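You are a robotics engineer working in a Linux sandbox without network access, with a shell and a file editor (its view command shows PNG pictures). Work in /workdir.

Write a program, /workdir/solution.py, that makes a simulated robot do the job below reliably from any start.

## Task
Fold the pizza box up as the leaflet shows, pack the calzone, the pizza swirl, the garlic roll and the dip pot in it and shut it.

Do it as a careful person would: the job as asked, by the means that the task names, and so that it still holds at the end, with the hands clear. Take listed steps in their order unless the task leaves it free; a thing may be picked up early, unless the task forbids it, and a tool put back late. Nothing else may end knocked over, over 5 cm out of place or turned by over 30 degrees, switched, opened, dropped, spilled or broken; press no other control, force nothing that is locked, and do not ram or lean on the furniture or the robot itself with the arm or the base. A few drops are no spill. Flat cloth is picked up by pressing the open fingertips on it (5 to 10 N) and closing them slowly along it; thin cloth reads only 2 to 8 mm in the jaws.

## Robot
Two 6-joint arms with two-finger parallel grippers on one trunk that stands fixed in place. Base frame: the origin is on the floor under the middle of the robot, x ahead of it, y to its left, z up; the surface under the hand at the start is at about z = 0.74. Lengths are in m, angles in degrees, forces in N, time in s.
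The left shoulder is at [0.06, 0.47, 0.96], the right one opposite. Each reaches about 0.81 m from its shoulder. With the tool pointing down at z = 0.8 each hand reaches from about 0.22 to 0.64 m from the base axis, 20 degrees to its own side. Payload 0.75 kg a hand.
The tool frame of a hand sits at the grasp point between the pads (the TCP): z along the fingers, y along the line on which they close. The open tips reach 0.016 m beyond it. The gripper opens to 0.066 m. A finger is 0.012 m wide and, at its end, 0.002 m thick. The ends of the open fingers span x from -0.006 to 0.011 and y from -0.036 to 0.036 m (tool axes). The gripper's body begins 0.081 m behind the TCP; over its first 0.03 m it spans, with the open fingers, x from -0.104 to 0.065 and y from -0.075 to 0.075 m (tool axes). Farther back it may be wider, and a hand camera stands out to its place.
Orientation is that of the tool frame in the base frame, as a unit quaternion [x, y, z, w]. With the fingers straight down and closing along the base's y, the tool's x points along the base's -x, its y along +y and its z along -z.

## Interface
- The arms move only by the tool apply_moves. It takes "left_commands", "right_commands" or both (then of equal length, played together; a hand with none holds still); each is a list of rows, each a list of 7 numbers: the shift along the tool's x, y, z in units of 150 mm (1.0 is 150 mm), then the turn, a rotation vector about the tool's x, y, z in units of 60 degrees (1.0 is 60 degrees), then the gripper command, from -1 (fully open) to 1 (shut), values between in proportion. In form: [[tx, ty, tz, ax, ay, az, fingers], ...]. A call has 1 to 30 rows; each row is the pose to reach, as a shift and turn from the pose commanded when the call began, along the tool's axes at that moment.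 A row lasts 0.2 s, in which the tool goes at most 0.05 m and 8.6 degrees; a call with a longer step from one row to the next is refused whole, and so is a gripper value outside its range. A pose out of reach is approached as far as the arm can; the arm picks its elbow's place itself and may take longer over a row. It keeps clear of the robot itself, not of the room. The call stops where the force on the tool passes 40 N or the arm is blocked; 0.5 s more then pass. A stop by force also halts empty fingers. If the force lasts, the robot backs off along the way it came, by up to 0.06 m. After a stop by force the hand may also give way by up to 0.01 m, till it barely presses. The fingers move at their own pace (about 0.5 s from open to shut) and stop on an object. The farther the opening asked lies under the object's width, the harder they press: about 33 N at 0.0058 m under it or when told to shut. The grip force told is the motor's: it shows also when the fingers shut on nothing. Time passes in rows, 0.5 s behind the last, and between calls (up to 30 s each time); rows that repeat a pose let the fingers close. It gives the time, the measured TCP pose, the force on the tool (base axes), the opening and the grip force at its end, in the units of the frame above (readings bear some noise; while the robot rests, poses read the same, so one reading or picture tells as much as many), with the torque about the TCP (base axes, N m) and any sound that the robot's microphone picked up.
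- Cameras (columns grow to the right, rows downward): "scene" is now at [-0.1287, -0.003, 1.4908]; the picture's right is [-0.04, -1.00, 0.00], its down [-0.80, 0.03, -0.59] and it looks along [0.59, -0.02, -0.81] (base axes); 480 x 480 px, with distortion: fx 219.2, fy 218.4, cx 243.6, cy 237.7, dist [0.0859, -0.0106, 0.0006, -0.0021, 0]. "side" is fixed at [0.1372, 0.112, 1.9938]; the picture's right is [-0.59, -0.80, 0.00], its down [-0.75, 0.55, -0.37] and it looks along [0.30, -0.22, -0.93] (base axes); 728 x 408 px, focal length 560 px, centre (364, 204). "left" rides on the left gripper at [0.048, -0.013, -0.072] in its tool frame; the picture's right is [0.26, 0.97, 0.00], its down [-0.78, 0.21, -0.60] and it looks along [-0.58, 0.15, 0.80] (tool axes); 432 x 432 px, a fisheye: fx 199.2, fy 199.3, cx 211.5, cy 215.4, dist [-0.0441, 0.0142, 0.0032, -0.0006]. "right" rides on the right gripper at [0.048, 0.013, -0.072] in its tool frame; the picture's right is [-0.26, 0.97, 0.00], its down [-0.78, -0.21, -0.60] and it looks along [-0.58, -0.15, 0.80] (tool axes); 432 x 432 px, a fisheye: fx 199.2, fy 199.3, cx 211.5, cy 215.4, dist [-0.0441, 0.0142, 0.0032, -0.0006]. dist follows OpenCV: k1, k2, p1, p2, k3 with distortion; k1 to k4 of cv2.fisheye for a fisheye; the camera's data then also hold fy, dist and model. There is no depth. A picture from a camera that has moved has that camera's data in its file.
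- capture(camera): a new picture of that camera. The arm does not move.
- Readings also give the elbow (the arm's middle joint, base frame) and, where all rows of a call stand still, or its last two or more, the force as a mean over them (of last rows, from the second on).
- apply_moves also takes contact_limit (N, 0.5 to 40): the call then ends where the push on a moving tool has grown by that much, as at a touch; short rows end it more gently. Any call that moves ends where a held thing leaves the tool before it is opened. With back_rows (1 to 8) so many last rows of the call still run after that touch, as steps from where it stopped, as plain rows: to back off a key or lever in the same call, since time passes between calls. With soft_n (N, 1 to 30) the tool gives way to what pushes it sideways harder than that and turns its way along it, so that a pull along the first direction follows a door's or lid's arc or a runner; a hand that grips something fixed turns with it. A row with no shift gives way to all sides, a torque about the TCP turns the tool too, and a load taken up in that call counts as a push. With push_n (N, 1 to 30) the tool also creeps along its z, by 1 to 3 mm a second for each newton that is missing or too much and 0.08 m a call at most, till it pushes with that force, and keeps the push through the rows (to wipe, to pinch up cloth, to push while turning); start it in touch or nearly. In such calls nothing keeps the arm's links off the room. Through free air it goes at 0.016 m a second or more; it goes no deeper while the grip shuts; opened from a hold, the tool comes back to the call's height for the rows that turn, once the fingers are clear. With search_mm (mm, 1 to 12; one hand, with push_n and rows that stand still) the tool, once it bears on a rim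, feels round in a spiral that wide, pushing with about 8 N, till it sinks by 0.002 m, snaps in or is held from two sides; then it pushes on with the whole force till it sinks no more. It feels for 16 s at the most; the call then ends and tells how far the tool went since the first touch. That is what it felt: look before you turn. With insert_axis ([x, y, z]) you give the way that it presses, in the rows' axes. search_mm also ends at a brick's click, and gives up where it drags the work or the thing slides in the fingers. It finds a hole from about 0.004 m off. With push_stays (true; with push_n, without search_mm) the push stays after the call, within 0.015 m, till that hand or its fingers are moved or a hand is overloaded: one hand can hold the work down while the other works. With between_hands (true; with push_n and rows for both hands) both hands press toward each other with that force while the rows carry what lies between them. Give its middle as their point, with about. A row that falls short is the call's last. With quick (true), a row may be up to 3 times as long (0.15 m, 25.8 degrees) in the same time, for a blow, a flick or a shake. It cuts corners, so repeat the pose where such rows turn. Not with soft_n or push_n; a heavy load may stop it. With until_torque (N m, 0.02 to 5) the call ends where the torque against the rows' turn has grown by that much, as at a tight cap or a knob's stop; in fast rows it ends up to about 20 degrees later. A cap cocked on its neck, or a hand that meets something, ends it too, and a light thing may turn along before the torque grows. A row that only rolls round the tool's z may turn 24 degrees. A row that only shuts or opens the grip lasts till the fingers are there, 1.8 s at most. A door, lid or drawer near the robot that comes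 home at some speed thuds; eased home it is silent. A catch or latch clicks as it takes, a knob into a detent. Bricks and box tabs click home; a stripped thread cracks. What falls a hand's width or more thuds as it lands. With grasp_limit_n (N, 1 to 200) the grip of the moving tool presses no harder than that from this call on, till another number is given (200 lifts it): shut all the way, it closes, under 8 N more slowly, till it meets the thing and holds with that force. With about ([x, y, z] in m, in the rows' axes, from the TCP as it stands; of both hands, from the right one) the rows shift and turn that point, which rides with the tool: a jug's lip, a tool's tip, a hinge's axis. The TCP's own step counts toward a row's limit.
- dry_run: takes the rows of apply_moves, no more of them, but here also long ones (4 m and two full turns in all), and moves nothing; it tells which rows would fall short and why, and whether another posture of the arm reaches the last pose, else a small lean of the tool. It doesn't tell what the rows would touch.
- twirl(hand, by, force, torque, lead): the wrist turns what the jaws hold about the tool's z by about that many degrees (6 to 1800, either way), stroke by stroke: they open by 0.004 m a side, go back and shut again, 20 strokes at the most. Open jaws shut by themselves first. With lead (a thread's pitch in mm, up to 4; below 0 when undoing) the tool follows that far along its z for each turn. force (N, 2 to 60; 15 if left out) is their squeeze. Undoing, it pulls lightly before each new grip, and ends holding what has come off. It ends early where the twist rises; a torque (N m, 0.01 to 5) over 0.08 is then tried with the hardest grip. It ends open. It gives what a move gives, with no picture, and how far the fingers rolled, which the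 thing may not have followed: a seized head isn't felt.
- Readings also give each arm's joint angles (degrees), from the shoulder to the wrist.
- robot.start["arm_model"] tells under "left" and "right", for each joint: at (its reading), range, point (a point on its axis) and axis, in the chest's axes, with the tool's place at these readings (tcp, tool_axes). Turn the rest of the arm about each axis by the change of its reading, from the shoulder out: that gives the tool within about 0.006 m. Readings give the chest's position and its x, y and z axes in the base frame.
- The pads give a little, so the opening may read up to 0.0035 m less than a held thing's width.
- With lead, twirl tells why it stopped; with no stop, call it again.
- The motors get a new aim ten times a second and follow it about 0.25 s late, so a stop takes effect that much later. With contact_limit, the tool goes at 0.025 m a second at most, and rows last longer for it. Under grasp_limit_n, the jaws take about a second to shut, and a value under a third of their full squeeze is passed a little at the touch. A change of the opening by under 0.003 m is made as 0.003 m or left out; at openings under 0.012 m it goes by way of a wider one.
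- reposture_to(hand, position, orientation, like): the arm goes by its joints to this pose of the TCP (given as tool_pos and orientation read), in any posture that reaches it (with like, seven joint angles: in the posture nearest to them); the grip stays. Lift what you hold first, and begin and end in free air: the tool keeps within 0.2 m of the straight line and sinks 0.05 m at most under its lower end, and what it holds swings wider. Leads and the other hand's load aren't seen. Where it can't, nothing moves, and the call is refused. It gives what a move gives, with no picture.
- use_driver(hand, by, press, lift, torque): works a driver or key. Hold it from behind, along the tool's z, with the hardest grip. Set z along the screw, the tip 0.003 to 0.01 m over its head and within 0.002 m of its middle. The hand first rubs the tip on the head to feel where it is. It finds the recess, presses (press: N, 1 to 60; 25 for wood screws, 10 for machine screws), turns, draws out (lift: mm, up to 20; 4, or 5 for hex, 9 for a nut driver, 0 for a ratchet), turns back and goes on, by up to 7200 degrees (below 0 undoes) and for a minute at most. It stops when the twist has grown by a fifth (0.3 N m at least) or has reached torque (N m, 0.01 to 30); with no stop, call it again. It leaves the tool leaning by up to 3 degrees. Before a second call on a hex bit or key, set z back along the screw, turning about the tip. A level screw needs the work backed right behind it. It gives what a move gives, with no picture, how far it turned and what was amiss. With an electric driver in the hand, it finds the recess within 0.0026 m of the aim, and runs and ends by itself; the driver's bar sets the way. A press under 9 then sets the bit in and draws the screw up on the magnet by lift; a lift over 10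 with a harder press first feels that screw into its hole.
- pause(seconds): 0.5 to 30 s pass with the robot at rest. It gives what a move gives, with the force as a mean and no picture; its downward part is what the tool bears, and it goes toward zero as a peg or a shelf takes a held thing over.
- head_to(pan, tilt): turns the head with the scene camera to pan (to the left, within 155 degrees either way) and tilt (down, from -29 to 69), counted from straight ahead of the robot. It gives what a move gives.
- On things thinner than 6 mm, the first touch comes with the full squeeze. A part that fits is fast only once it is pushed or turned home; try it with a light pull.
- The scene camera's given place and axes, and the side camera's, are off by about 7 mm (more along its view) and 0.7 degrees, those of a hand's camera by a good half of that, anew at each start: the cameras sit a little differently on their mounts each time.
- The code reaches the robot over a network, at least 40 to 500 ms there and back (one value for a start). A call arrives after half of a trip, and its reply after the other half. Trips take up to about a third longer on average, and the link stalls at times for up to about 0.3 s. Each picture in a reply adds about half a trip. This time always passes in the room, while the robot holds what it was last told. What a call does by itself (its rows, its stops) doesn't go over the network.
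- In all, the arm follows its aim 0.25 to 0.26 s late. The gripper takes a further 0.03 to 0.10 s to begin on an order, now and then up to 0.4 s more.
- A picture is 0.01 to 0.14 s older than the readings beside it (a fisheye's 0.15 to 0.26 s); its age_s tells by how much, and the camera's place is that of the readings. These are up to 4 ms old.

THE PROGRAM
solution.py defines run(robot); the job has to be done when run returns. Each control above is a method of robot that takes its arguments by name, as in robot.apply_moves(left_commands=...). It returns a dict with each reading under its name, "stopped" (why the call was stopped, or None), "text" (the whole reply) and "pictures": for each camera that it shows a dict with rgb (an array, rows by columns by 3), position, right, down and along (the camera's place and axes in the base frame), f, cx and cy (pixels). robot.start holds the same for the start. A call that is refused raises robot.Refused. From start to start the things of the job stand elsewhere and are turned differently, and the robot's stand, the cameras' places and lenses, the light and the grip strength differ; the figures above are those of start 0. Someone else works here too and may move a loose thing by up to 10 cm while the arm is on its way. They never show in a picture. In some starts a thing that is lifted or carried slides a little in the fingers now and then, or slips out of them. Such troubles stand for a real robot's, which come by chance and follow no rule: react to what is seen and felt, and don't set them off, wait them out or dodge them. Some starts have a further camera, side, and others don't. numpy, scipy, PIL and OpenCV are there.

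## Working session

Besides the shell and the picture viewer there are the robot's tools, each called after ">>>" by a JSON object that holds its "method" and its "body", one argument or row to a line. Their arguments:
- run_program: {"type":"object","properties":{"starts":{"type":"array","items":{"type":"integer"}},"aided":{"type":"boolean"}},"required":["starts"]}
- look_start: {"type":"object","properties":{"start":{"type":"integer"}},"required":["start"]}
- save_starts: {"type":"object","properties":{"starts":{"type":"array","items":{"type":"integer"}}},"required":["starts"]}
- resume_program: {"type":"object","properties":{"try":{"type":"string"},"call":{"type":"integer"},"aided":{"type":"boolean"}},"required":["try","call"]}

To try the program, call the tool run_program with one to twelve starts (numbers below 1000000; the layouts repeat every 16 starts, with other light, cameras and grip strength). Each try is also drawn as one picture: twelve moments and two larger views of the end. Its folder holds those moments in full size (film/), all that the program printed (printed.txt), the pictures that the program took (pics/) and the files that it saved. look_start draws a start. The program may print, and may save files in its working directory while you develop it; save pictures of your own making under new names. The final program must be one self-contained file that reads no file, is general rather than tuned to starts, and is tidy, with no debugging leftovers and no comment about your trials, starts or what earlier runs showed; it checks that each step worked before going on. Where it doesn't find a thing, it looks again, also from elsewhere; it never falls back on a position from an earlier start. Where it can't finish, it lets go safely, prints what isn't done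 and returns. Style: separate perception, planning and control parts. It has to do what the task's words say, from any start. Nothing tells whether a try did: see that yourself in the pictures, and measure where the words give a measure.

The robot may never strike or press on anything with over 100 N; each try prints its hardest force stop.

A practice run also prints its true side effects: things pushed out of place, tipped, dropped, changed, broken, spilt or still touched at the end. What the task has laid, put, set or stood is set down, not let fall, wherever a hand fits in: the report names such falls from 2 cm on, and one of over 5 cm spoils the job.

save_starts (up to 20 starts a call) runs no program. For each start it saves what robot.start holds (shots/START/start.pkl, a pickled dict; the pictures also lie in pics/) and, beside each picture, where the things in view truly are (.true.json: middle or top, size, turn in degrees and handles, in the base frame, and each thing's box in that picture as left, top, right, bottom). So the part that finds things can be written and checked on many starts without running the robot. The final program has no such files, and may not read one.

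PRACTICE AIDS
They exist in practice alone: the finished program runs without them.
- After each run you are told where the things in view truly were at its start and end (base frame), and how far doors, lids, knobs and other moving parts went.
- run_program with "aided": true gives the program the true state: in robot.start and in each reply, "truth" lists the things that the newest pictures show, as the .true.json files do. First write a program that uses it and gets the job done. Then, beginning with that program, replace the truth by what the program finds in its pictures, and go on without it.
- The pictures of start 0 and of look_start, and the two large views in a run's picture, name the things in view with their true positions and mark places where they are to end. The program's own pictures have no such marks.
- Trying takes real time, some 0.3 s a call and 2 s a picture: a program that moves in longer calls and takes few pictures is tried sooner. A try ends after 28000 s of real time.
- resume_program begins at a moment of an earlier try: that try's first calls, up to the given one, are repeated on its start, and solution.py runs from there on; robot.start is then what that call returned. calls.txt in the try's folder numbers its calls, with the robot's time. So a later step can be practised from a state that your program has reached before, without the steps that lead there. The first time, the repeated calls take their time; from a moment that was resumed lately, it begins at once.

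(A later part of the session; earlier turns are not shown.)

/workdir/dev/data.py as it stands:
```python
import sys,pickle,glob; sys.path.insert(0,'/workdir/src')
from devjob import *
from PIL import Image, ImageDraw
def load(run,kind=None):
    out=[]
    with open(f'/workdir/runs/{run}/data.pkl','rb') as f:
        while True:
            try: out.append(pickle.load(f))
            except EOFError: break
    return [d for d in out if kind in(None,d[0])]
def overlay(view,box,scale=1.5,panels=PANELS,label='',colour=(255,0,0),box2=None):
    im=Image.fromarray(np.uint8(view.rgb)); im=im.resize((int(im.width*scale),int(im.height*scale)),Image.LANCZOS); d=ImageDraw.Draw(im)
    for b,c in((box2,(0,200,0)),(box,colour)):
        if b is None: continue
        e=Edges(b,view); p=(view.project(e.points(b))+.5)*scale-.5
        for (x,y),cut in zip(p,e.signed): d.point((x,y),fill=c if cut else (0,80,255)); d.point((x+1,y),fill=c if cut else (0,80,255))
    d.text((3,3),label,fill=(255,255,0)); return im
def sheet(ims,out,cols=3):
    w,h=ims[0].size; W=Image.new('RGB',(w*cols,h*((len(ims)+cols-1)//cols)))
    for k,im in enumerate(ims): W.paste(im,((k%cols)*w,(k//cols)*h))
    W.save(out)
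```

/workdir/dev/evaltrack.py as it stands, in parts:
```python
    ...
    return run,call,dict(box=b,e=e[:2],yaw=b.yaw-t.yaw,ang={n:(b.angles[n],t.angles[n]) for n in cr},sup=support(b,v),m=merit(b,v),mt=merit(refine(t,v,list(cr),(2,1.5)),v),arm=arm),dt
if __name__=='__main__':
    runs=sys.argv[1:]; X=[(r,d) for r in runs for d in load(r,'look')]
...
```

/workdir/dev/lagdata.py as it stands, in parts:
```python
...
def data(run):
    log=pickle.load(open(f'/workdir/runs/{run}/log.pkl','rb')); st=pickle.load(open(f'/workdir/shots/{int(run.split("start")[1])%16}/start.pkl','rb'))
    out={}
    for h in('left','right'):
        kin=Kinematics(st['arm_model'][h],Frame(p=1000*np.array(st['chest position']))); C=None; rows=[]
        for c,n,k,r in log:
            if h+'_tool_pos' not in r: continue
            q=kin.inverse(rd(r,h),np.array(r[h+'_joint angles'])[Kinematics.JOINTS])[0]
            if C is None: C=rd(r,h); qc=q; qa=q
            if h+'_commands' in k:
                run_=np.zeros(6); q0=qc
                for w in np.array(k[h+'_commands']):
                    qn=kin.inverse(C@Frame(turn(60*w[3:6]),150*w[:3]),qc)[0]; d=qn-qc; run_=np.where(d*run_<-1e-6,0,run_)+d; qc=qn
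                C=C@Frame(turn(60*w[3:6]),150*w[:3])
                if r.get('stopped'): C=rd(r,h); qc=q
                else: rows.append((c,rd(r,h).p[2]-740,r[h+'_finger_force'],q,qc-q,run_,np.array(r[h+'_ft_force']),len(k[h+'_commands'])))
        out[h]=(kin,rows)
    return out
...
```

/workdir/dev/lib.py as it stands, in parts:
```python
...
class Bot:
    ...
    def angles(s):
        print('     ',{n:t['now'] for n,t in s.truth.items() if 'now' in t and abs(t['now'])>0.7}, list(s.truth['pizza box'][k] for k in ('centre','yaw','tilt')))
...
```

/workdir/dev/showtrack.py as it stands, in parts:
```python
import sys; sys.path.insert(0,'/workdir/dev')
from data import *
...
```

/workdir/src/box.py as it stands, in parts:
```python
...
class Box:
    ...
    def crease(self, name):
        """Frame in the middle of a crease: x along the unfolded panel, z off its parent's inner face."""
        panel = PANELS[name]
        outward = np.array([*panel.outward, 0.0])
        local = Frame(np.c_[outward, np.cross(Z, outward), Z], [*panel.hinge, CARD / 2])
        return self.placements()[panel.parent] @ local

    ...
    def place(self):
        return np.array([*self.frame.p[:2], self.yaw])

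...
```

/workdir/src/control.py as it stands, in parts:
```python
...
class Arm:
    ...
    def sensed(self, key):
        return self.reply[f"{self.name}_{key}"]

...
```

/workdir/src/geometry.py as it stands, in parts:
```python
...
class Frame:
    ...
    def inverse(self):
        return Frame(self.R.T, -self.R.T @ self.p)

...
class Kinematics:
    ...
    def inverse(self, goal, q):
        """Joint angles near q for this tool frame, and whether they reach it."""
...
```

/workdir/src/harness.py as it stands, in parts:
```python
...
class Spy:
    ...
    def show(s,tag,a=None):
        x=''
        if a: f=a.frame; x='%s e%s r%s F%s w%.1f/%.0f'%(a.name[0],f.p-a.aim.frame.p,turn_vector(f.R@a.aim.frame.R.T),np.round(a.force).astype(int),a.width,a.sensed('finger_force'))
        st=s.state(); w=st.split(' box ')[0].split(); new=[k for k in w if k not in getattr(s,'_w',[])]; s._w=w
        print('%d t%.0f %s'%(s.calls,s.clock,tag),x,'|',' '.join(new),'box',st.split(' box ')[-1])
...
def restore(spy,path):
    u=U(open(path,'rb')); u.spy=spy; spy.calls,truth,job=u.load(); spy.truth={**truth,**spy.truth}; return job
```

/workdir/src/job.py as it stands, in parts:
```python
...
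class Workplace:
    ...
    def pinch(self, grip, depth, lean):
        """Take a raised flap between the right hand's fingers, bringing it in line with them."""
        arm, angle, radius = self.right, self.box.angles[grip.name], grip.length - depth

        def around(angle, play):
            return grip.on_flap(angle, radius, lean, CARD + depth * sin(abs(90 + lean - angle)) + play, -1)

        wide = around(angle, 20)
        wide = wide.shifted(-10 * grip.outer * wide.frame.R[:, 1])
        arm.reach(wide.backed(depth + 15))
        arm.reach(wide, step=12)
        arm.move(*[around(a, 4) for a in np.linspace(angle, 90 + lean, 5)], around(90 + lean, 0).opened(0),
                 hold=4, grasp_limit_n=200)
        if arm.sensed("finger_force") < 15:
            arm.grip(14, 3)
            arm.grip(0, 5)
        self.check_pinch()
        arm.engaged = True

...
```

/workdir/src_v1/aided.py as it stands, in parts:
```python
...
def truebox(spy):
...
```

>>> {"method": "run_program", "body": {
  "starts": [19,24,26,27,29,30],
  "aided": true
}}

```text
start 19: the program ran to its end; ended at 2640 s after 1403 calls; force stops 0; side effects: none; picture: runs/061_start19/film.png
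truly, at the start (base frame, m): pizza box middle [0.374, -0.164, 0.741], turned 170.0 degrees; calzone middle [0.332, 0.126, 0.762], turned -81.0 degrees; pizza box inside top [0.374, -0.165, 0.743], turned 170.0 degrees; pizza swirl middle [0.412, 0.131, 0.76], turned -47.0 degrees; garlic roll middle [0.492, 0.135, 0.762], turned -87.0 degrees; dip pot middle [0.57, 0.139, 0.762], turned -77.0 degrees; folded class t-shirt middle [0.426, 0.323, 0.791], turned -90.0 degrees; cooling board middle [0.452, 0.133, 0.745], turned -87.0 degrees; folded class t-shirt middle [0.428, 0.33, 0.771], turned -89.0 degrees; folded class t-shirt middle [0.416, 0.324, 0.75], turned -91.0 degrees; pizza box right front ear middle [0.281, -0.024, 0.741], turned to -0.0 degrees (shut 90.0, open 0.0); pizza box right side middle [0.26, -0.144, 0.741], turned to 0.0 degrees (shut 90.0, open 0.0); pizza box front wall middle [0.395, -0.045, 0.741], turned to -0.0 degrees (shut 90.0, open 0.0); pizza box inner wall middle [0.404, 0.009, 0.741], turned to 0.0 degrees (shut 90.0, open 0.0); pizza box wall top middle [0.399, -0.018, 0.741], turned to -0.0 degrees (shut 90.0, open 0.0); pizza box right back ear middle [0.24, -0.263, 0.741], turned to 0.0 degrees (shut 90.0, open 0.0)
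truly, at the end (base frame, m): pizza box middle [0.387, -0.093, 0.742], turned 151.0 degrees; calzone middle [0.332, 0.129, 0.762], turned -81.0 degrees; pizza box inside top [0.386, -0.094, 0.743], turned 151.0 degrees; pizza swirl middle [0.412, 0.133, 0.76], turned -47.0 degrees; garlic roll middle [0.492, 0.137, 0.762], turned -87.0 degrees; dip pot middle [0.57, 0.14, 0.762], turned -77.0 degrees; pizza box left lid wing middle [0.365, -0.354, 0.742], turned to 0.3 degrees (shut 90.0, open 0.0); pizza box lid middle [0.274, -0.3, 0.741], turned to 0.0 degrees (shut 90.0, open 0.0); pizza box lid flap middle [0.22, -0.397, 0.742], turned to 0.2 degrees (shut 90.0, open 0.0); pizza box left back ear middle [0.397, -0.209, 0.766], turned to 82.1 degrees (shut 90.0, open 0.0); pizza box back wall middle [0.329, -0.199, 0.742], turned to -0.0 degrees (shut 90.0, open 0.0); pizza box right lid wing middle [0.179, -0.252, 0.742], turned to 0.5 degrees (shut 90.0, open 0.0); pizza box right back ear middle [0.284, -0.145, 0.766], turned to 85.2 degrees (shut 90.0, open 0.0); pizza box left side middle [0.467, -0.137, 0.766], turned to 89.4 degrees (shut 90.0, open 0.0); pizza box right side middle [0.306, -0.049, 0.766], turned to 88.8 degrees (shut 90.0, open 0.0); folded class t-shirt middle [0.426, 0.323, 0.791], turned -90.0 degrees
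truly, parts that move: pizza box right front ear turns from 90 (shut) to 0 (open) degrees: -0 at the start, -28.6 to 159.4 on the way, 89.6 at the end; pizza box right side turns from 90 (shut) to 0 (open) degrees: 0 at the start, 0 to 148.3 on the way, 88.8 at the end; pizza box front wall turns from 90 (shut) to 0 (open) degrees: -0 at the start, -0.6 to 90.8 on the way, 89.5 at the end; pizza box inner wall turns from 90 (shut) to 0 (open) degrees: 0 at the start, 0 to 109.4 on the way, 97.6 at the end; pizza box wall top turns from 90 (shut) to 0 (open) degrees: -0 at the start, -0.2 to 97.8 on the way, 81.5 at the end; pizza box right back ear turns from 90 (shut) to 0 (open) degrees: 0 at the start, -29.3 to 161.8 on the way, 85.2 at the end; pizza box back wall turns from 90 (shut) to 0 (open) degrees: -0 at the start, -0.7 to 1.2 on the way, -0 at the end; pizza box lid flap turns from 90 (shut) to 0 (open) degrees: 0 at the start, 0 to 0.2 on the way, 0.2 at the end
  TEXT 744 heard: click, click
FAIL fold the far wing 1083 the far wing does not come up ['fold_up:309', 'prise:304']
1083 t2044 state  | nFE=90 nS=89 FW=90 IW=98 WT=82 nBE=85 fBE=82 fFE=90 fS=90 box 398 -87 742 yaw -22 tilt 0
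FAIL fold the far wing 1403 the far wing does not come up ['fold_up:309', 'prise:304']
1403 t2640 state  | fS=89 box 387 -93 742 yaw -29 tilt 0
1403 t2640 END fold the far wing  | nFE=90 nS=89 FW=90 IW=98 WT=82 nBE=85 fBE=82 fFE=90 fS=89 box 387 -93 742 yaw -29 tilt 0
wall 1353

start 24: the program ran to its end; ended at 1613 s after 1099 calls; force stops 2, the hardest at 46 N; side effects: none; picture: runs/061_start24/film.png
truly, at the start (base frame, m): pizza box middle [0.319, -0.23, 0.741], turned 171.0 degrees; calzone middle [0.284, 0.087, 0.762], turned -88.0 degrees; pizza box inside top [0.319, -0.232, 0.743], turned 171.0 degrees; pizza swirl middle [0.364, 0.082, 0.76], turned -54.0 degrees; garlic roll middle [0.444, 0.077, 0.762], turned -94.0 degrees; dip pot middle [0.522, 0.073, 0.762], turned -84.0 degrees; pizza box left side middle [0.433, -0.249, 0.741], turned to 0.0 degrees (shut 90.0, open 0.0); pizza box front wall middle [0.339, -0.111, 0.741], turned to -0.0 degrees (shut 90.0, open 0.0); pizza box left front ear middle [0.453, -0.128, 0.741], turned to -0.0 degrees (shut 90.0, open 0.0); pizza box wall top middle [0.343, -0.084, 0.741], turned to -0.0 degrees (shut 90.0, open 0.0); pizza box inner wall middle [0.347, -0.058, 0.741], turned to 0.0 degrees (shut 90.0, open 0.0); pizza box leaflet middle [0.599, -0.313, 0.873], turned -93.0 degrees; pizza box right side middle [0.205, -0.211, 0.741], turned to 0.0 degrees (shut 90.0, open 0.0); pizza box back wall middle [0.299, -0.349, 0.741], turned to -0.0 degrees (shut 90.0, open 0.0); pizza box right front ear middle [0.225, -0.091, 0.741], turned to -0.0 degrees (shut 90.0, open 0.0); pizza box left back ear middle [0.413, -0.368, 0.741], turned to 0.0 degrees (shut 90.0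, open 0.0)
truly, at the end (base frame, m): pizza box middle [0.38, -0.213, 0.742], turned 174.0 degrees; calzone middle [0.284, 0.092, 0.762], turned -88.0 degrees; pizza box inside top [0.38, -0.215, 0.743], turned 174.0 degrees; pizza swirl middle [0.364, 0.086, 0.76], turned -54.0 degrees; garlic roll middle [0.444, 0.08, 0.762], turned -94.0 degrees; dip pot middle [0.522, 0.074, 0.762], turned -84.0 degrees; pizza box right side middle [0.265, -0.201, 0.742], turned to 1.7 degrees (shut 90.0, open 0.0); pizza box right back ear middle [0.253, -0.321, 0.743], turned to 1.1 degrees (shut 90.0, open 0.0); pizza box right front ear middle [0.278, -0.079, 0.743], turned to 1.2 degrees (shut 90.0, open 0.0); pizza box front wall middle [0.393, -0.093, 0.742], turned to 0.2 degrees (shut 90.0, open 0.0); pizza box back wall middle [0.367, -0.333, 0.742], turned to -0.0 degrees (shut 90.0, open 0.0); pizza box wall top middle [0.395, -0.066, 0.742], turned to -0.0 degrees (shut 90.0, open 0.0); pizza box left side middle [0.471, -0.223, 0.766], turned to 89.3 degrees (shut 90.0, open 0.0); pizza box inner wall middle [0.398, -0.039, 0.742], turned to -0.0 degrees (shut 90.0, open 0.0); pizza box left back ear middle [0.467, -0.342, 0.765], turned to -16.9 degrees (shut 90.0, open 0.0); pizza box left front ear middle [0.492, -0.103, 0.765], turned to -16.4 degrees (shut 90.0, open 0.0)
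truly, parts that move: pizza box left side turns from 90 (shut) to 0 (open) degrees: 0 at the start, 0 to 149.7 on the way, 89.3 at the end; pizza box front wall turns from 90 (shut) to 0 (open) degrees: -0 at the start, -0 to 0.6 on the way, 0.2 at the end; pizza box left front ear turns from 90 (shut) to 0 (open) degrees: -0 at the start, -34.7 to -0 on the way, -16.4 at the end; pizza box wall top turns from 90 (shut) to 0 (open) degrees: -0 at the start, -0 to 0.1 on the way, -0 at the end; pizza box inner wall turns from 90 (shut) to 0 (open) degrees: 0 at the start, 0 to 0 on the way, -0 at the end; pizza box right side turns from 90 (shut) to 0 (open) degrees: 0 at the start, -0.2 to 16.3 on the way, 1.7 at the end; pizza box back wall turns from 90 (shut) to 0 (open) degrees: -0 at the start, -0.6 to 0.5 on the way, -0 at the end; pizza box right front ear turns from 90 (shut) to 0 (open) degrees: -0 at the start, -0 to 1.3 on the way, 1.2 at the end
STOP 239 stopped in row 2 (right hand): the force on the tool passed its limit at 46 N (the readings are from after the
STOP 282 stopped in row 2 (right hand): the force on the tool passed its limit at 45 N (the readings are from after the
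FAIL fold up the near side 726 the near side does not come up ['fold_up:309', 'prise:304']
726 t1094 state  | fS=89 fFE=-17 fBE=-17 nBE=1 box 378 -216 741 yaw -6 tilt 0
FAIL fold up the near side 1099 the near side does not come up ['fold_up:309', 'prise:304']
1099 t1613 state  | fFE=-16 nS=2 nFE=1 box 380 -213 742 yaw -6 tilt 0
1099 t1613 END fold up the near side  | fS=89 fFE=-16 nS=2 nFE=1 fBE=-17 nBE=1 box 380 -213 742 yaw -6 tilt 0
wall 772

start 26: the program ran to its end; ended at 518 s after 312 calls; force stops 0; side effects: none; picture: runs/061_start26/film.png
truly, at the start (base frame, m): pizza box middle [0.366, -0.257, 0.741], turned -176.0 degrees; calzone middle [0.264, 0.057, 0.762], turned -87.0 degrees; pizza box inside top [0.366, -0.259, 0.743], turned -176.0 degrees; pizza swirl middle [0.344, 0.053, 0.76], turned -53.0 degrees; garlic roll middle [0.424, 0.05, 0.762], turned -93.0 degrees; dip pot middle [0.501, 0.046, 0.762], turned -83.0 degrees; pizza box front wall middle [0.359, -0.137, 0.741], turned to -0.0 degrees (shut 90.0, open 0.0); pizza box wall top middle [0.357, -0.11, 0.741], turned to -0.0 degrees (shut 90.0, open 0.0); pizza box right side middle [0.251, -0.265, 0.741], turned to 0.0 degrees (shut 90.0, open 0.0); pizza box left side middle [0.482, -0.25, 0.741], turned to 0.0 degrees (shut 90.0, open 0.0); cooling board middle [0.384, 0.052, 0.745], turned -93.0 degrees; pizza box inner wall middle [0.355, -0.083, 0.741], turned to 0.0 degrees (shut 90.0, open 0.0); pizza box right front ear middle [0.243, -0.142, 0.741], turned to -0.0 degrees (shut 90.0, open 0.0); pizza box left front ear middle [0.474, -0.128, 0.741], turned to -0.0 degrees (shut 90.0, open 0.0); pizza box back wall middle [0.374, -0.378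, 0.741], turned to -0.0 degrees (shut 90.0, open 0.0); folded class t-shirt middle [0.376, 0.273, 0.791], turned -90.0 degrees
truly, at the end (base frame, m): pizza box middle [0.362, -0.306, 0.741], turned -168.0 degrees; calzone middle [0.264, 0.057, 0.762], turned -87.0 degrees; pizza box inside top [0.363, -0.308, 0.743], turned -168.0 degrees; pizza swirl middle [0.344, 0.053, 0.76], turned -53.0 degrees; garlic roll middle [0.424, 0.05, 0.762], turned -93.0 degrees; dip pot middle [0.501, 0.046, 0.762], turned -83.0 degrees; pizza box right side middle [0.249, -0.33, 0.742], turned to 0.3 degrees (shut 90.0, open 0.0); pizza box right front ear middle [0.224, -0.21, 0.742], turned to 0.6 degrees (shut 90.0, open 0.0); pizza box right back ear middle [0.274, -0.448, 0.742], turned to 0.2 degrees (shut 90.0, open 0.0); pizza box front wall middle [0.338, -0.188, 0.742], turned to 0.7 degrees (shut 90.0, open 0.0); pizza box back wall middle [0.387, -0.425, 0.742], turned to 0.0 degrees (shut 90.0, open 0.0); pizza box wall top middle [0.332, -0.161, 0.742], turned to -0.0 degrees (shut 90.0, open 0.0); pizza box left side middle [0.452, -0.288, 0.766], turned to 89.0 degrees (shut 90.0, open 0.0); pizza box inner wall middle [0.327, -0.135, 0.742], turned to -0.0 degrees (shut 90.0, open 0.0); pizza box left front ear middle [0.435, -0.167, 0.765], turned to -15.0 degrees (shut 90.0, open 0.0); pizza box left back ear middle [0.484, -0.403, 0.765], turned to -15.5 degrees (shut 90.0, open 0.0)
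truly, parts that move: pizza box front wall turns from 90 (shut) to 0 (open) degrees: -0 at the start, -0 to 0.7 on the way, 0.7 at the end; pizza box wall top turns from 90 (shut) to 0 (open) degrees: -0 at the start, -0 to -0 on the way, -0 at the end; pizza box right side turns from 90 (shut) to 0 (open) degrees: 0 at the start, 0 to 0.3 on the way, 0.3 at the end; pizza box left side turns from 90 (shut) to 0 (open) degrees: 0 at the start, 0 to 148.8 on the way, 89 at the end; pizza box inner wall turns from 90 (shut) to 0 (open) degrees: 0 at the start, 0 to 0 on the way, -0 at the end; pizza box right front ear turns from 90 (shut) to 0 (open) degrees: -0 at the start, -0 to 0.6 on the way, 0.6 at the end; pizza box left front ear turns from 90 (shut) to 0 (open) degrees: -0 at the start, -31 to 0.2 on the way, -15 at the end; pizza box back wall turns from 90 (shut) to 0 (open) degrees: -0 at the start, -0.7 to 0.2 on the way, 0 at the end
  TEXT 288 right hand out of reach, approached as far as the arm can: row 1 (row 1: the arm would meet the robot's body; 
  TEXT 289 right hand out of reach, approached as far as the arm can: row 1 (row 1: the arm would meet the robot's body; 
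  TEXT 290 right hand out of reach, approached as far as the arm can: row 3 (row 3: the arm would meet the robot's body; 
FAIL fold up the near side 290 the right arm fell short ['fold_up:309', 'prise:303', 'lever:256']
290 t483 state  | fS=89 fFE=-15 fBE=-16 box 362 -306 741 yaw 12 tilt 0
  TEXT 309 right hand out of reach, approached as far as the arm can: row 1 (row 1: the arm would meet the robot's body; 
  TEXT 310 right hand out of reach, approached as far as the arm can: row 1 (row 1: the arm would meet the robot's body; 
  TEXT 311 right hand out of reach, approached as far as the arm can: row 1 (row 1: the arm would meet the robot's body; 
  TEXT 312 right hand out of reach, approached as far as the arm can: row 3 (row 3: the arm would meet the robot's body; 
FAIL fold up the near side 312 the right arm fell short ['fold_up:309', 'prise:303', 'lever:256']
312 t518 state  |  box 362 -306 741 yaw 12 tilt 0
312 t518 END fold up the near side  | fS=89 fFE=-15 fBE=-16 box 362 -306 741 yaw 12 tilt 0
wall 283

start 27: the program ran to its end; ended at 2306 s after 1399 calls; force stops 0; side effects: none; picture: runs/061_start27/film.png
truly, at the start (base frame, m): pizza box middle [0.296, -0.194, 0.741], turned -160.0 degrees; calzone middle [0.294, 0.088, 0.762], turned -91.0 degrees; pizza box inside top [0.297, -0.196, 0.743], turned -160.0 degrees; pizza swirl middle [0.373, 0.078, 0.76], turned -57.0 degrees; garlic roll middle [0.452, 0.068, 0.762], turned -97.0 degrees; dip pot middle [0.53, 0.058, 0.762], turned -87.0 degrees; folded class t-shirt middle [0.376, 0.273, 0.791], turned -90.0 degrees; cooling board middle [0.413, 0.073, 0.745], turned -97.0 degrees; folded class t-shirt middle [0.378, 0.28, 0.771], turned -89.0 degrees; folded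 class t-shirt middle [0.366, 0.274, 0.75], turned -91.0 degrees; pizza box left front ear middle [0.364, -0.04, 0.741], turned to -0.0 degrees (shut 90.0, open 0.0); pizza box back wall middle [0.337, -0.308, 0.741], turned to -0.0 degrees (shut 90.0, open 0.0); pizza box left back ear middle [0.445, -0.268, 0.741], turned to 0.0 degrees (shut 90.0, open 0.0); pizza box inner wall middle [0.237, -0.029, 0.741], turned to 0.0 degrees (shut 90.0, open 0.0); pizza box left side middle [0.405, -0.155, 0.741], turned to 0.0 degrees (shut 90.0, open 0.0); pizza box wall top middle [0.246, -0.055, 0.741], turned to -0.0 degrees (shut 90.0, open 0.0)
truly, at the end (base frame, m): pizza box middle [0.356, -0.105, 0.742], turned 172.0 degrees; calzone middle [0.294, 0.088, 0.762], turned -91.0 degrees; pizza box inside top [0.356, -0.107, 0.743], turned 172.0 degrees; pizza swirl middle [0.373, 0.078, 0.76], turned -57.0 degrees; garlic roll middle [0.452, 0.068, 0.762], turned -97.0 degrees; dip pot middle [0.53, 0.058, 0.762], turned -87.0 degrees; pizza box left lid wing middle [0.429, -0.357, 0.742], turned to 0.2 degrees (shut 90.0, open 0.0); pizza box lid middle [0.324, -0.339, 0.741], turned to 0.0 degrees (shut 90.0, open 0.0); pizza box lid flap middle [0.309, -0.449, 0.742], turned to 0.2 degrees (shut 90.0, open 0.0); pizza box left back ear middle [0.407, -0.209, 0.765], turned to 84.2 degrees (shut 90.0, open 0.0); pizza box back wall middle [0.34, -0.225, 0.742], turned to -0.0 degrees (shut 90.0, open 0.0); pizza box right lid wing middle [0.219, -0.328, 0.742], turned to 0.5 degrees (shut 90.0, open 0.0); pizza box right back ear middle [0.279, -0.192, 0.766], turned to 84.0 degrees (shut 90.0, open 0.0); pizza box leaflet middle [0.654, -0.308, 0.873], turned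 -77.0 degrees; pizza box left side middle [0.447, -0.117, 0.766], turned to 90.0 degrees (shut 90.0, open 0.0); pizza box right side middle [0.265, -0.093, 0.766], turned to 89.4 degrees (shut 90.0, open 0.0)
truly, parts that move: pizza box left front ear turns from 90 (shut) to 0 (open) degrees: -0 at the start, -53.1 to 162.2 on the way, 89.6 at the end; pizza box back wall turns from 90 (shut) to 0 (open) degrees: -0 at the start, -1.7 to 8.8 on the way, -0 at the end; pizza box left back ear turns from 90 (shut) to 0 (open) degrees: 0 at the start, -53.6 to 164.8 on the way, 84.2 at the end; pizza box inner wall turns from 90 (shut) to 0 (open) degrees: 0 at the start, 0 to 109.1 on the way, 97.6 at the end; pizza box left side turns from 90 (shut) to 0 (open) degrees: 0 at the start, 0 to 154.6 on the way, 90 at the end; pizza box wall top turns from 90 (shut) to 0 (open) degrees: -0 at the start, -0.1 to 98.1 on the way, 81.5 at the end; pizza box lid turns from 90 (shut) to 0 (open) degrees: 0 at the start, -0.4 to 0.2 on the way, 0 at the end; pizza box left lid wing turns from 90 (shut) to 0 (open) degrees: 0 at the start, 0 to 14.4 on the way, 0.2 at the end
FAIL turn in the far back ear 467 the left arm has no clear way to [ 332.  490. 1036.] ['turn_ear:319', 'station:26', 'station:173']
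467 t797 state  | fFE=-28 fBE=-28 fS=89 nBE=84 nFE=-13 nS=89 box 372 -302 742 yaw 18 tilt 0
FAIL turn in the far front ear 537 the left arm has no clear way to [ 332.  490. 1036.] ['turn_ear:319', 'station:26', 'station:173']
537 t927 state  | fFE=-27 fBE=84 fS=90 nFE=86 box 383 -300 742 yaw 21 tilt 0
STOP 692 stopped in row 2 (left hand): the held thing left the tool; the commanded pose is now the measured one
  TEXT 713 heard: click, click
FAIL fold the far wing 1048 the far wing does not come up ['fold_up:309', 'prise:304']
1048 t1758 state  | fFE=90 IW=98 WT=81 nFE=90 FW=90 box 351 -97 742 yaw -7 tilt 0
FAIL fold the far wing 1399 the far wing does not come up ['fold_up:309', 'prise:304']
1399 t2306 state  | WT=82 box 356 -105 742 yaw -8 tilt 0
1399 t2306 END fold the far wing  | fFE=90 fBE=84 IW=98 fS=90 WT=82 nBE=84 nFE=90 FW=90 nS=89 box 356 -105 742 yaw -8 tilt 0
wall 1237

start 29: the program ran to its end; ended at 2157 s after 1158 calls; force stops 0; side effects: none; picture: runs/061_start29/film.png
truly, at the start (base frame, m): pizza box middle [0.322, -0.173, 0.741], turned 175.0 degrees; calzone middle [0.228, 0.151, 0.762], turned -81.0 degrees; pizza box inside top [0.322, -0.175, 0.743], turned 175.0 degrees; pizza swirl middle [0.307, 0.155, 0.76], turned -47.0 degrees; garlic roll middle [0.387, 0.16, 0.762], turned -87.0 degrees; dip pot middle [0.465, 0.165, 0.762], turned -77.0 degrees; cooling board middle [0.347, 0.158, 0.745], turned -87.0 degrees; folded class t-shirt middle [0.376, 0.373, 0.791], turned -90.0 degrees; pizza box front wall middle [0.333, -0.053, 0.741], turned to -0.0 degrees (shut 90.0, open 0.0); pizza box wall top middle [0.336, -0.025, 0.741], turned to -0.0 degrees (shut 90.0, open 0.0); pizza box left side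 middle [0.437, -0.184, 0.741], turned to 0.0 degrees (shut 90.0, open 0.0); pizza box right side middle [0.207, -0.162, 0.741], turned to 0.0 degrees (shut 90.0, open 0.0); folded class t-shirt middle [0.378, 0.38, 0.771], turned -89.0 degrees; pizza box inner wall middle [0.338, 0.001, 0.741], turned to 0.0 degrees (shut 90.0, open 0.0); pizza box left front ear middle [0.448, -0.062, 0.741], turned to -0.0 degrees (shut 90.0, open 0.0); pizza box right front ear middle [0.218, -0.04, 0.741], turned to -0.0 degrees (shut 90.0, open 0.0)
truly, at the end (base frame, m): pizza box middle [0.348, -0.055, 0.741], turned -164.0 degrees; calzone middle [0.228, 0.151, 0.762], turned -81.0 degrees; pizza box inside top [0.349, -0.056, 0.743], turned -164.0 degrees; pizza swirl middle [0.307, 0.155, 0.76], turned -47.0 degrees; garlic roll middle [0.387, 0.16, 0.762], turned -87.0 degrees; dip pot middle [0.465, 0.165, 0.762], turned -77.0 degrees; cooling board middle [0.347, 0.158, 0.745], turned -87.0 degrees; pizza box wall top middle [0.322, 0.035, 0.79], turned to 80.5 degrees (shut 90.0, open 0.0); pizza box front wall middle [0.321, 0.038, 0.766], turned to 89.5 degrees (shut 90.0, open 0.0); pizza box inner wall middle [0.323, 0.032, 0.767], turned to 98.5 degrees (shut 90.0, open 0.0); folded class t-shirt middle [0.376, 0.373, 0.791], turned -90.0 degrees; pizza box lid flap middle [0.407, -0.26, 0.944], turned to 74.9 degrees (shut 90.0, open 0.0); pizza box right side middle [0.26, -0.08, 0.766], turned to 90.1 degrees (shut 90.0, open 0.0); folded class t-shirt middle [0.366, 0.374, 0.75], turned -91.0 degrees; folded class t-shirt middle [0.378, 0.38, 0.771], turned -89.0 degrees; pizza box left side middle [0.436, -0.029, 0.766], turned to 90.0 degrees (shut 90.0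, open 0.0)
truly, parts that move: pizza box front wall turns from 90 (shut) to 0 (open) degrees: -0 at the start, -0.5 to 90.6 on the way, 89.5 at the end; pizza box wall top turns from 90 (shut) to 0 (open) degrees: -0 at the start, -0.1 to 98.4 on the way, 80.5 at the end; pizza box left side turns from 90 (shut) to 0 (open) degrees: 0 at the start, 0 to 158.1 on the way, 90 at the end; pizza box right side turns from 90 (shut) to 0 (open) degrees: 0 at the start, 0 to 159.4 on the way, 90.1 at the end; pizza box inner wall turns from 90 (shut) to 0 (open) degrees: 0 at the start, 0 to 109.3 on the way, 98.5 at the end; pizza box left front ear turns from 90 (shut) to 0 (open) degrees: -0 at the start, -64.9 to 162.1 on the way, 89.6 at the end; pizza box right front ear turns from 90 (shut) to 0 (open) degrees: -0 at the start, -69.1 to 161.4 on the way, 89.6 at the end; pizza box lid flap turns from 90 (shut) to 0 (open) degrees: 0 at the start, -15.5 to 126.2 on the way, 74.9 at the end
  TEXT 294 right hand out of reach, approached as far as the arm can: row 3 (row 3: the arm would meet the robot's body; 
FAIL fold up the near side 294 the right arm fell short ['fold_up:309', 'prise:303', 'lever:256']
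294 t550 state  | fS=90 fFE=-35 fBE=-36 box 367 -138 741 yaw -2 tilt 0
  TEXT 316 right hand out of reach, approached as far as the arm can: row 3 (row 3: the arm would meet the robot's body; 
  TEXT 675 heard: click, click
  TEXT 1143 left hand out of reach, approached as far as the arm can: row 2 (row 2: the arm would meet the robot's body; s
FAIL pack the calzone 1143 the left arm fell short ['pack:489', 'reach:145', 'move:141']
1143 t2136 state  | FW=90 WT=80 nS=90 IW=98 fFE=90 nFE=90 FL=75 LID=19 fW=91 nW=89 BW=40 fBE=90 nBE=90 box 348 -55 741 yaw 16 tilt 0
  TEXT 1158 left hand out of reach, approached as far as the arm can: row 2 (row 2: the arm would meet the robot's body; s
FAIL pack the calzone 1158 the left arm fell short ['pack:489', 'reach:145', 'move:141']
1158 t2157 state  |  box 348 -55 741 yaw 16 tilt 0
1158 t2157 END pack the calzone  | FW=90 WT=80 fS=90 nS=90 IW=98 fFE=90 nFE=90 FL=75 LID=19 fW=91 nW=89 BW=40 fBE=90 nBE=90 box 348 -55 741 yaw 16 tilt 0
wall 1191

start 30: the program ran to its end; ended at 1250 s after 732 calls; force stops 0; side effects: none; picture: runs/061_start30/film.png
truly, at the start (base frame, m): pizza box middle [0.445, -0.104, 0.741], turned 144.0 degrees; calzone middle [0.39, 0.231, 0.762], turned -84.0 degrees; pizza box inside top [0.444, -0.105, 0.743], turned 144.0 degrees; pizza swirl middle [0.47, 0.231, 0.76], turned -50.0 degrees; garlic roll middle [0.55, 0.231, 0.762], turned -90.0 degrees; dip pot middle [0.628, 0.231, 0.762], turned -80.0 degrees; cooling board middle [0.51, 0.231, 0.745], turned -90.0 degrees; folded class t-shirt middle [0.526, 0.423, 0.791], turned -90.0 degrees; folded class t-shirt middle [0.528, 0.43, 0.771], turned -89.0 degrees; folded class t-shirt middle [0.516, 0.424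, 0.75], turned -91.0 degrees; pizza box right front ear middle [0.423, 0.063, 0.741], turned to -0.0 degrees (shut 90.0, open 0.0); pizza box right side middle [0.351, -0.036, 0.741], turned to 0.0 degrees (shut 90.0, open 0.0); pizza box right back ear middle [0.282, -0.134, 0.741], turned to 0.0 degrees (shut 90.0, open 0.0); pizza box back wall middle [0.375, -0.202, 0.741], turned to -0.0 degrees (shut 90.0, open 0.0); pizza box right lid wing middle [0.22, -0.237, 0.741], turned to 0.0 degrees (shut 90.0, open 0.0); pizza box inner wall middle [0.548, 0.038, 0.741], turned to 0.0 degrees (shut 90.0, open 0.0)
truly, at the end (base frame, m): pizza box middle [0.439, -0.111, 0.741], turned 118.0 degrees; calzone middle [0.39, 0.231, 0.762], turned -84.0 degrees; pizza box inside top [0.437, -0.112, 0.743], turned 118.0 degrees; pizza swirl middle [0.47, 0.231, 0.76], turned -50.0 degrees; garlic roll middle [0.55, 0.231, 0.762], turned -90.0 degrees; dip pot middle [0.628, 0.231, 0.762], turned -80.0 degrees; pizza box left side middle [0.493, -0.213, 0.742], turned to 0.1 degrees (shut 90.0, open 0.0); pizza box left front ear middle [0.601, -0.156, 0.742], turned to 0.3 degrees (shut 90.0, open 0.0); pizza box left back ear middle [0.387, -0.269, 0.742], turned to 0.8 degrees (shut 90.0, open 0.0); pizza box front wall middle [0.546, -0.054, 0.742], turned to 0.2 degrees (shut 90.0, open 0.0); pizza box back wall middle [0.332, -0.167, 0.742], turned to 0.1 degrees (shut 90.0, open 0.0); pizza box wall top middle [0.57, -0.042, 0.742], turned to -0.0 degrees (shut 90.0, open 0.0); pizza box inner wall middle [0.594, -0.029, 0.742], turned to -0.0 degrees (shut 90.0, open 0.0); pizza box right side middle [0.385, -0.009, 0.742], turned to 0.3 degrees (shut 90.0,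 open 0.0); pizza box left lid wing middle [0.277, -0.316, 0.742], turned to 0.1 degrees (shut 90.0, open 0.0); pizza box right front ear middle [0.493, 0.048, 0.742], turned to 0.2 degrees (shut 90.0, open 0.0)
truly, parts that move: pizza box right front ear turns from 90 (shut) to 0 (open) degrees: -0 at the start, -0 to 0.2 on the way, 0.2 at the end; pizza box right side turns from 90 (shut) to 0 (open) degrees: 0 at the start, 0 to 0.3 on the way, 0.3 at the end; pizza box right back ear turns from 90 (shut) to 0 (open) degrees: 0 at the start, 0 to 0.3 on the way, 0.3 at the end; pizza box back wall turns from 90 (shut) to 0 (open) degrees: -0 at the start, -0 to 0.2 on the way, 0.1 at the end; pizza box right lid wing turns from 90 (shut) to 0 (open) degrees: 0 at the start, 0 to 0 on the way, 0 at the end; pizza box inner wall turns from 90 (shut) to 0 (open) degrees: 0 at the start, 0 to 0 on the way, -0 at the end; pizza box front wall turns from 90 (shut) to 0 (open) degrees: -0 at the start, -0 to 0.2 on the way, 0.2 at the end; pizza box lid turns from 90 (shut) to 0 (open) degrees: -0 at the start, -0 to -0 on the way, -0 at the end
FAIL fold up the far side 405 the far side does not come up ['fold_up:309', 'prise:304']
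405 t695 state  |  box 452 -129 741 yaw -58 tilt 0
FAIL fold up the far side 732 the far side does not come up ['fold_up:309', 'prise:304']
732 t1250 state  |  box 439 -111 741 yaw -62 tilt 0
732 t1250 END fold up the far side  |  box 439 -111 741 yaw -62 tilt 0
wall 610
```

```bash
cd /workdir; cat > dev/lev.py <<'E'
import sys; sys.path.insert(0,'/workdir/dev')
from data import *
class S: pass
def job_of(run,ck='ck_1'):
    s=S(); s.truth={}; return restore(s,f'/workdir/runs/{run}/{ck}.pkl')
def trace(run,a,b,name,ckrun=None):
    job=job_of(ckrun or run); arm=job.right; log=pickle.load(open(f'/workdir/runs/{run}/log.pkl','rb')); s=S(); s.truth={}; s.log=[]
    print(run,'zero',arm.zero,'mount',arm.mount.p)
    for c,n,k,r in log:
        for t in r.get('truth') or []: s.truth[t['name'].replace('pizza box ','')]=t
        s.log=[(c,n,k,r)]
        if a<=c<=b and n!='capture':
            arm.reply=r; box=truebox(s); cr=box.crease(name).inverse(); o=1 if name.startswith('near') else -1
            i,u=cr(arm.tip(-o)),cr(arm.tip(o))
            if i[2]<9: print(c,'in %.1f %.1f out %.1f %.1f y%.0f'%(i[0],i[2]+1.5,u[0],u[2]+1.5,i[1]),'w%.1f/%.0f'%(arm.width,arm.sensed('finger_force')),'F',(cr.R@arm.force).round().astype(int),'%.1f'%box.angles[name],box.place.round())
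if __name__=='__main__': trace(sys.argv[1],int(sys.argv[2]),int(sys.argv[3]),sys.argv[4],*sys.argv[5:])
E
python dev/lev.py 061_start30 70 125 'far side' | head -24; python dev/lev.py 061_start19 750 800 'far wing' | head -16;  python dev/lev.py 061_start24 325 380 'near side' | head -16; python dev/lev.py 061_start27 725 790 'far wing' | head -14
```

```text
Traceback (most recent call last):
  File "/workdir/dev/lev.py", line 16, in <module>
    if __name__=='__main__': trace(sys.argv[1],int(sys.argv[2]),int(sys.argv[3]),sys.argv[4],*sys.argv[5:])
                             ~~~~~^^^^^^^^^^^^^^^^^^^^^^^^^^^^^^^^^^^^^^^^^^^^^^^^^^^^^^^^^^^^^^^^^^^^^^^^^
  File "/workdir/dev/lev.py", line 7, in trace
    job=job_of(ckrun or run); arm=job.right; log=pickle.load(open(f'/workdir/runs/{run}/log.pkl','rb')); s=S(); s.truth={}; s.log=[]
                                  ^^^^^^^^^
AttributeError: 'tuple' object has no attribute 'right'
Traceback (most recent call last):
  File "/workdir/dev/lev.py", line 16, in <module>
    if __name__=='__main__': trace(sys.argv[1],int(sys.argv[2]),int(sys.argv[3]),sys.argv[4],*sys.argv[5:])
                             ~~~~~^^^^^^^^^^^^^^^^^^^^^^^^^^^^^^^^^^^^^^^^^^^^^^^^^^^^^^^^^^^^^^^^^^^^^^^^^
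  File "/workdir/dev/lev.py", line 7, in trace
    job=job_of(ckrun or run); arm=job.right; log=pickle.load(open(f'/workdir/runs/{run}/log.pkl','rb')); s=S(); s.truth={}; s.log=[]
                                  ^^^^^^^^^
AttributeError: 'tuple' object has no attribute 'right'
Traceback (most recent call last):
  File "/workdir/dev/lev.py", line 16, in <module>
    if __name__=='__main__': trace(sys.argv[1],int(sys.argv[2]),int(sys.argv[3]),sys.argv[4],*sys.argv[5:])
                             ~~~~~^^^^^^^^^^^^^^^^^^^^^^^^^^^^^^^^^^^^^^^^^^^^^^^^^^^^^^^^^^^^^^^^^^^^^^^^^
  File "/workdir/dev/lev.py", line 7, in trace
    job=job_of(ckrun or run); arm=job.right; log=pickle.load(open(f'/workdir/runs/{run}/log.pkl','rb')); s=S(); s.truth={}; s.log=[]
                                  ^^^^^^^^^
AttributeError: 'tuple' object has no attribute 'right'
Traceback (most recent call last):
  File "/workdir/dev/lev.py", line 16, in <module>
    if __name__=='__main__': trace(sys.argv[1],int(sys.argv[2]),int(sys.argv[3]),sys.argv[4],*sys.argv[5:])
                             ~~~~~^^^^^^^^^^^^^^^^^^^^^^^^^^^^^^^^^^^^^^^^^^^^^^^^^^^^^^^^^^^^^^^^^^^^^^^^^
  File "/workdir/dev/lev.py", line 7, in trace
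    job=job_of(ckrun or run); arm=job.right; log=pickle.load(open(f'/workdir/runs/{run}/log.pkl','rb')); s=S(); s.truth={}; s.log=[]
                                  ^^^^^^^^^
AttributeError: 'tuple' object has no attribute 'right'
```

```bash
cd /workdir; sed -i "s#return restore(s,f'/workdir/runs/{run}/{ck}.pkl')#return restore(s,f'/workdir/runs/{run}/{ck}.pkl')[0]#" dev/lev.py
python dev/lev.py 061_start30 70 125 'far side' | head -18; python dev/lev.py 061_start19 750 800 'far wing' | head -14;  python dev/lev.py 061_start24 325 380 'near side' | head -16; python dev/lev.py 061_start27 725 790 'far wing' | head -14
```

```text
061_start30 zero [-0.1  0.4 -0.3 -1.7  1.7 -0.9] mount [ 0.1 -3.6  7.2]
76 in -15.8 5.0 out 50.2 1.6 y-4 w66.1/0 F [-2 -6  3] 0.0 [ 445. -104.  -35.]
78 in -14.4 8.3 out 51.6 5.5 y3 w66.1/0 F [ 3  9 -4] -0.0 [ 445. -104.  -35.]
79 in -13.8 0.8 out 52.3 -1.8 y0 w66.1/0 F [-1  0 21] 0.1 [ 445. -104.  -35.]
80 in -14.0 1.1 out 49.7 -1.9 y0 w63.7/10 F [ 1 -9 25] -0.0 [ 445. -104.  -35.]
81 in -13.9 1.5 out 49.4 2.4 y0 w63.3/10 F [10 11 15] 4.9 [ 445. -104.  -35.]
82 in -14.2 1.6 out 49.1 4.4 y0 w63.3/10 F [ 8 10 15] 7.1 [ 445. -103.  -36.]
83 in -14.8 1.5 out 48.4 6.4 y-0 w63.3/10 F [10 10 15] 9.6 [ 445. -102.  -36.]
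84 in -14.3 1.7 out 48.3 8.0 y0 w63.0/9 F [ 6 -2 18] 11.4 [ 444. -101.  -37.]
85 in -14.6 1.6 out 47.5 9.6 y0 w62.6/10 F [10  8 18] 12.8 [ 444. -100.  -37.]
86 in -14.1 1.3 out 33.2 8.9 y-0 w47.9/0 F [ 9  6 19] 0.1 [443. -99. -37.]
87 in -14.3 1.4 out 33.0 9.0 y-0 w47.9/0 F [ 8  4 19] 0.1 [443. -99. -37.]
88 in -13.4 3.7 out 35.1 12.3 y-2 w49.3/0 F [-2 -3 -4] 0.1 [443. -99. -37.]
107 in -15.2 4.0 out 50.2 0.6 y-5 w65.5/0 F [-2 -5  2] 0.1 [443. -99. -37.]
108 in -13.0 10.2 out 52.5 7.2 y1 w65.5/0 F [-4 -7  2] 0.1 [443. -99. -37.]
109 in -12.3 10.1 out 53.1 7.4 y-0 w65.5/0 F [ 1  3 -1] 0.1 [443. -99. -37.]
110 in -11.6 1.0 out 54.2 -0.6 y-1 w65.8/1 F [-2 -6 20] 0.1 [443. -99. -37.]
111 in -11.7 1.0 out 49.5 -1.3 y-0 w61.2/10 F [ 9  7 26] 0.0 [443. -99. -37.]
061_start19 zero [ 0.2  0.1  0.4 -1.8 -0.6  5.4] mount [ 4.  -2.1  3.2]
768 in -17.9 8.6 out 44.7 5.4 y0 w62.7/0 F [-6 -3  3] 0.1 [403. -99. -16.]
769 in -19.4 8.3 out 43.2 5.3 y1 w62.7/0 F [ 9  5 -6] 0.1 [403. -99. -16.]
770 in -21.9 9.8 out 40.7 6.4 y-1 w62.7/0 F [ 5  3 -4] 0.1 [403. -99. -16.]
771 in -22.3 0.3 out 40.3 -2.9 y-2 w62.7/0 F [ 0  1 20] 0.1 [403. -99. -16.]
772 in -22.2 0.3 out 40.1 -2.8 y-2 w62.4/9 F [ 3 -2 25] 0.1 [403. -99. -16.]
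773 in -22.2 0.6 out 39.8 0.1 y-2 w62.0/10 F [10  0 12] 4.1 [403. -99. -16.]
774 in -22.4 0.7 out 39.6 2.9 y-1 w62.0/10 F [10  0 13] 7.8 [403. -99. -16.]
775 in -22.2 0.7 out 39.3 5.4 y-3 w61.7/10 F [11 -1 16] 11.6 [403. -98. -16.]
776 in -21.2 0.8 out 39.8 7.9 y-2 w61.4/10 F [11  0 16] 14.7 [404. -98. -16.]
777 in -21.1 0.7 out 19.1 6.2 y-1 w40.6/0 F [ 3 -2 23] 0.2 [404. -98. -16.]
778 in -21.1 0.7 out 18.9 6.2 y-1 w40.3/0 F [ 0 -2 22] 0.2 [404. -98. -16.]
779 in -22.3 2.6 out 18.3 7.8 y-0 w40.9/0 F [ 1  2 -6] 0.2 [404. -97. -16.]
798 in -19.0 8.2 out 43.6 5.2 y-1 w62.7/0 F [ 1 -1  3] 0.2 [404. -97. -16.]
061_start24 zero [-0.5 -0.2  0.1  1.6  1.2  3.7] mount [1.  3.4 0.9]
325 in -230.6 1.6 out -164.7 2.5 y-1 w65.9/0 F [ 2  1 24] 0.2 [ 333. -189.  -26.]
326 in -217.0 0.7 out -163.9 2.3 y-0 w53.1/9 F [-3  1 28] 0.2 [ 334. -189.  -26.]
327 in -208.8 2.6 out -163.7 2.7 y0 w45.1/5 F [-7 -4 14] 0.2 [ 334. -189.  -26.]
328 in -194.9 4.4 out -163.5 2.9 y1 w31.4/4 F [-7 -3 14] 0.2 [ 334. -189.  -26.]
329 in -188.8 5.8 out -164.0 3.0 y1 w25.0/0 F [-6  1 14] 0.2 [ 329. -186.  -26.]
330 in -183.2 6.1 out -164.0 2.8 y1 w19.5/0 F [-8 -2 18] 0.2 [ 329. -186.  -26.]
331 in -182.8 7.8 out -163.9 3.1 y1 w19.5/0 F [-8 -2 12] 0.2 [ 329. -186.  -26.]
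332 in -181.6 9.4 out -163.1 3.5 y2 w19.5/0 F [-6  0 12] 0.2 [ 329. -186.  -26.]
333 in -180.5 10.3 out -163.3 3.3 y1 w18.6/0 F [-5  2 22] 0.2 [ 329. -186.  -26.]
061_start27 zero [-0.4 -0.   0.   2.3  0.  -3.1] mount [2.  2.  5.1]
725 in -18.7 2.9 out 39.3 0.3 y2 w58.1/10 F [ 1 -1 22] 0.2 [ 334. -124.   -1.]
726 in -18.9 3.0 out 39.2 3.0 y2 w58.1/10 F [11  0 12] 4.2 [ 334. -124.   -1.]
727 in -18.0 3.0 out 39.7 5.6 y3 w57.8/10 F [ 9  0 12] 7.9 [ 334. -124.   -1.]
728 in -18.7 2.9 out 38.9 7.6 y2 w57.8/10 F [12  0 13] 11.0 [ 333. -123.   -1.]
729 in -17.6 3.0 out 39.4 9.8 y2 w57.4/10 F [11  0 13] 13.7 [ 333. -123.   -1.]
730 in -18.2 3.0 out 24.3 9.1 y2 w42.9/0 F [ 4 -1 17] 0.1 [ 333. -123.   -1.]
731 in -17.7 3.0 out 20.4 10.4 y2 w38.8/0 F [12  1 14] 0.1 [ 332. -122.   -2.]
732 in -18.3 3.0 out 19.8 10.4 y2 w38.8/0 F [11  1 14] 0.1 [ 332. -122.   -2.]
733 in -14.7 5.5 out 24.6 12.4 y3 w39.9/0 F [-7 -2  4] 0.1 [ 331. -122.   -1.]
752 in -18.8 8.8 out 44.2 5.5 y-0 w63.1/0 F [0 0 3] 0.1 [ 331. -122.   -1.]
753 in -18.1 7.9 out 44.9 4.8 y1 w63.1/0 F [-1  0  2] 0.1 [ 331. -122.   -1.]
754 in -20.3 8.5 out 42.7 4.8 y0 w63.1/0 F [ 0  0 -5] 0.1 [ 331. -122.   -1.]
755 in -17.3 2.7 out 44.5 -0.4 y-0 w61.9/0 F [-6 -2 22] 0.1 [ 331. -122.   -1.]
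```

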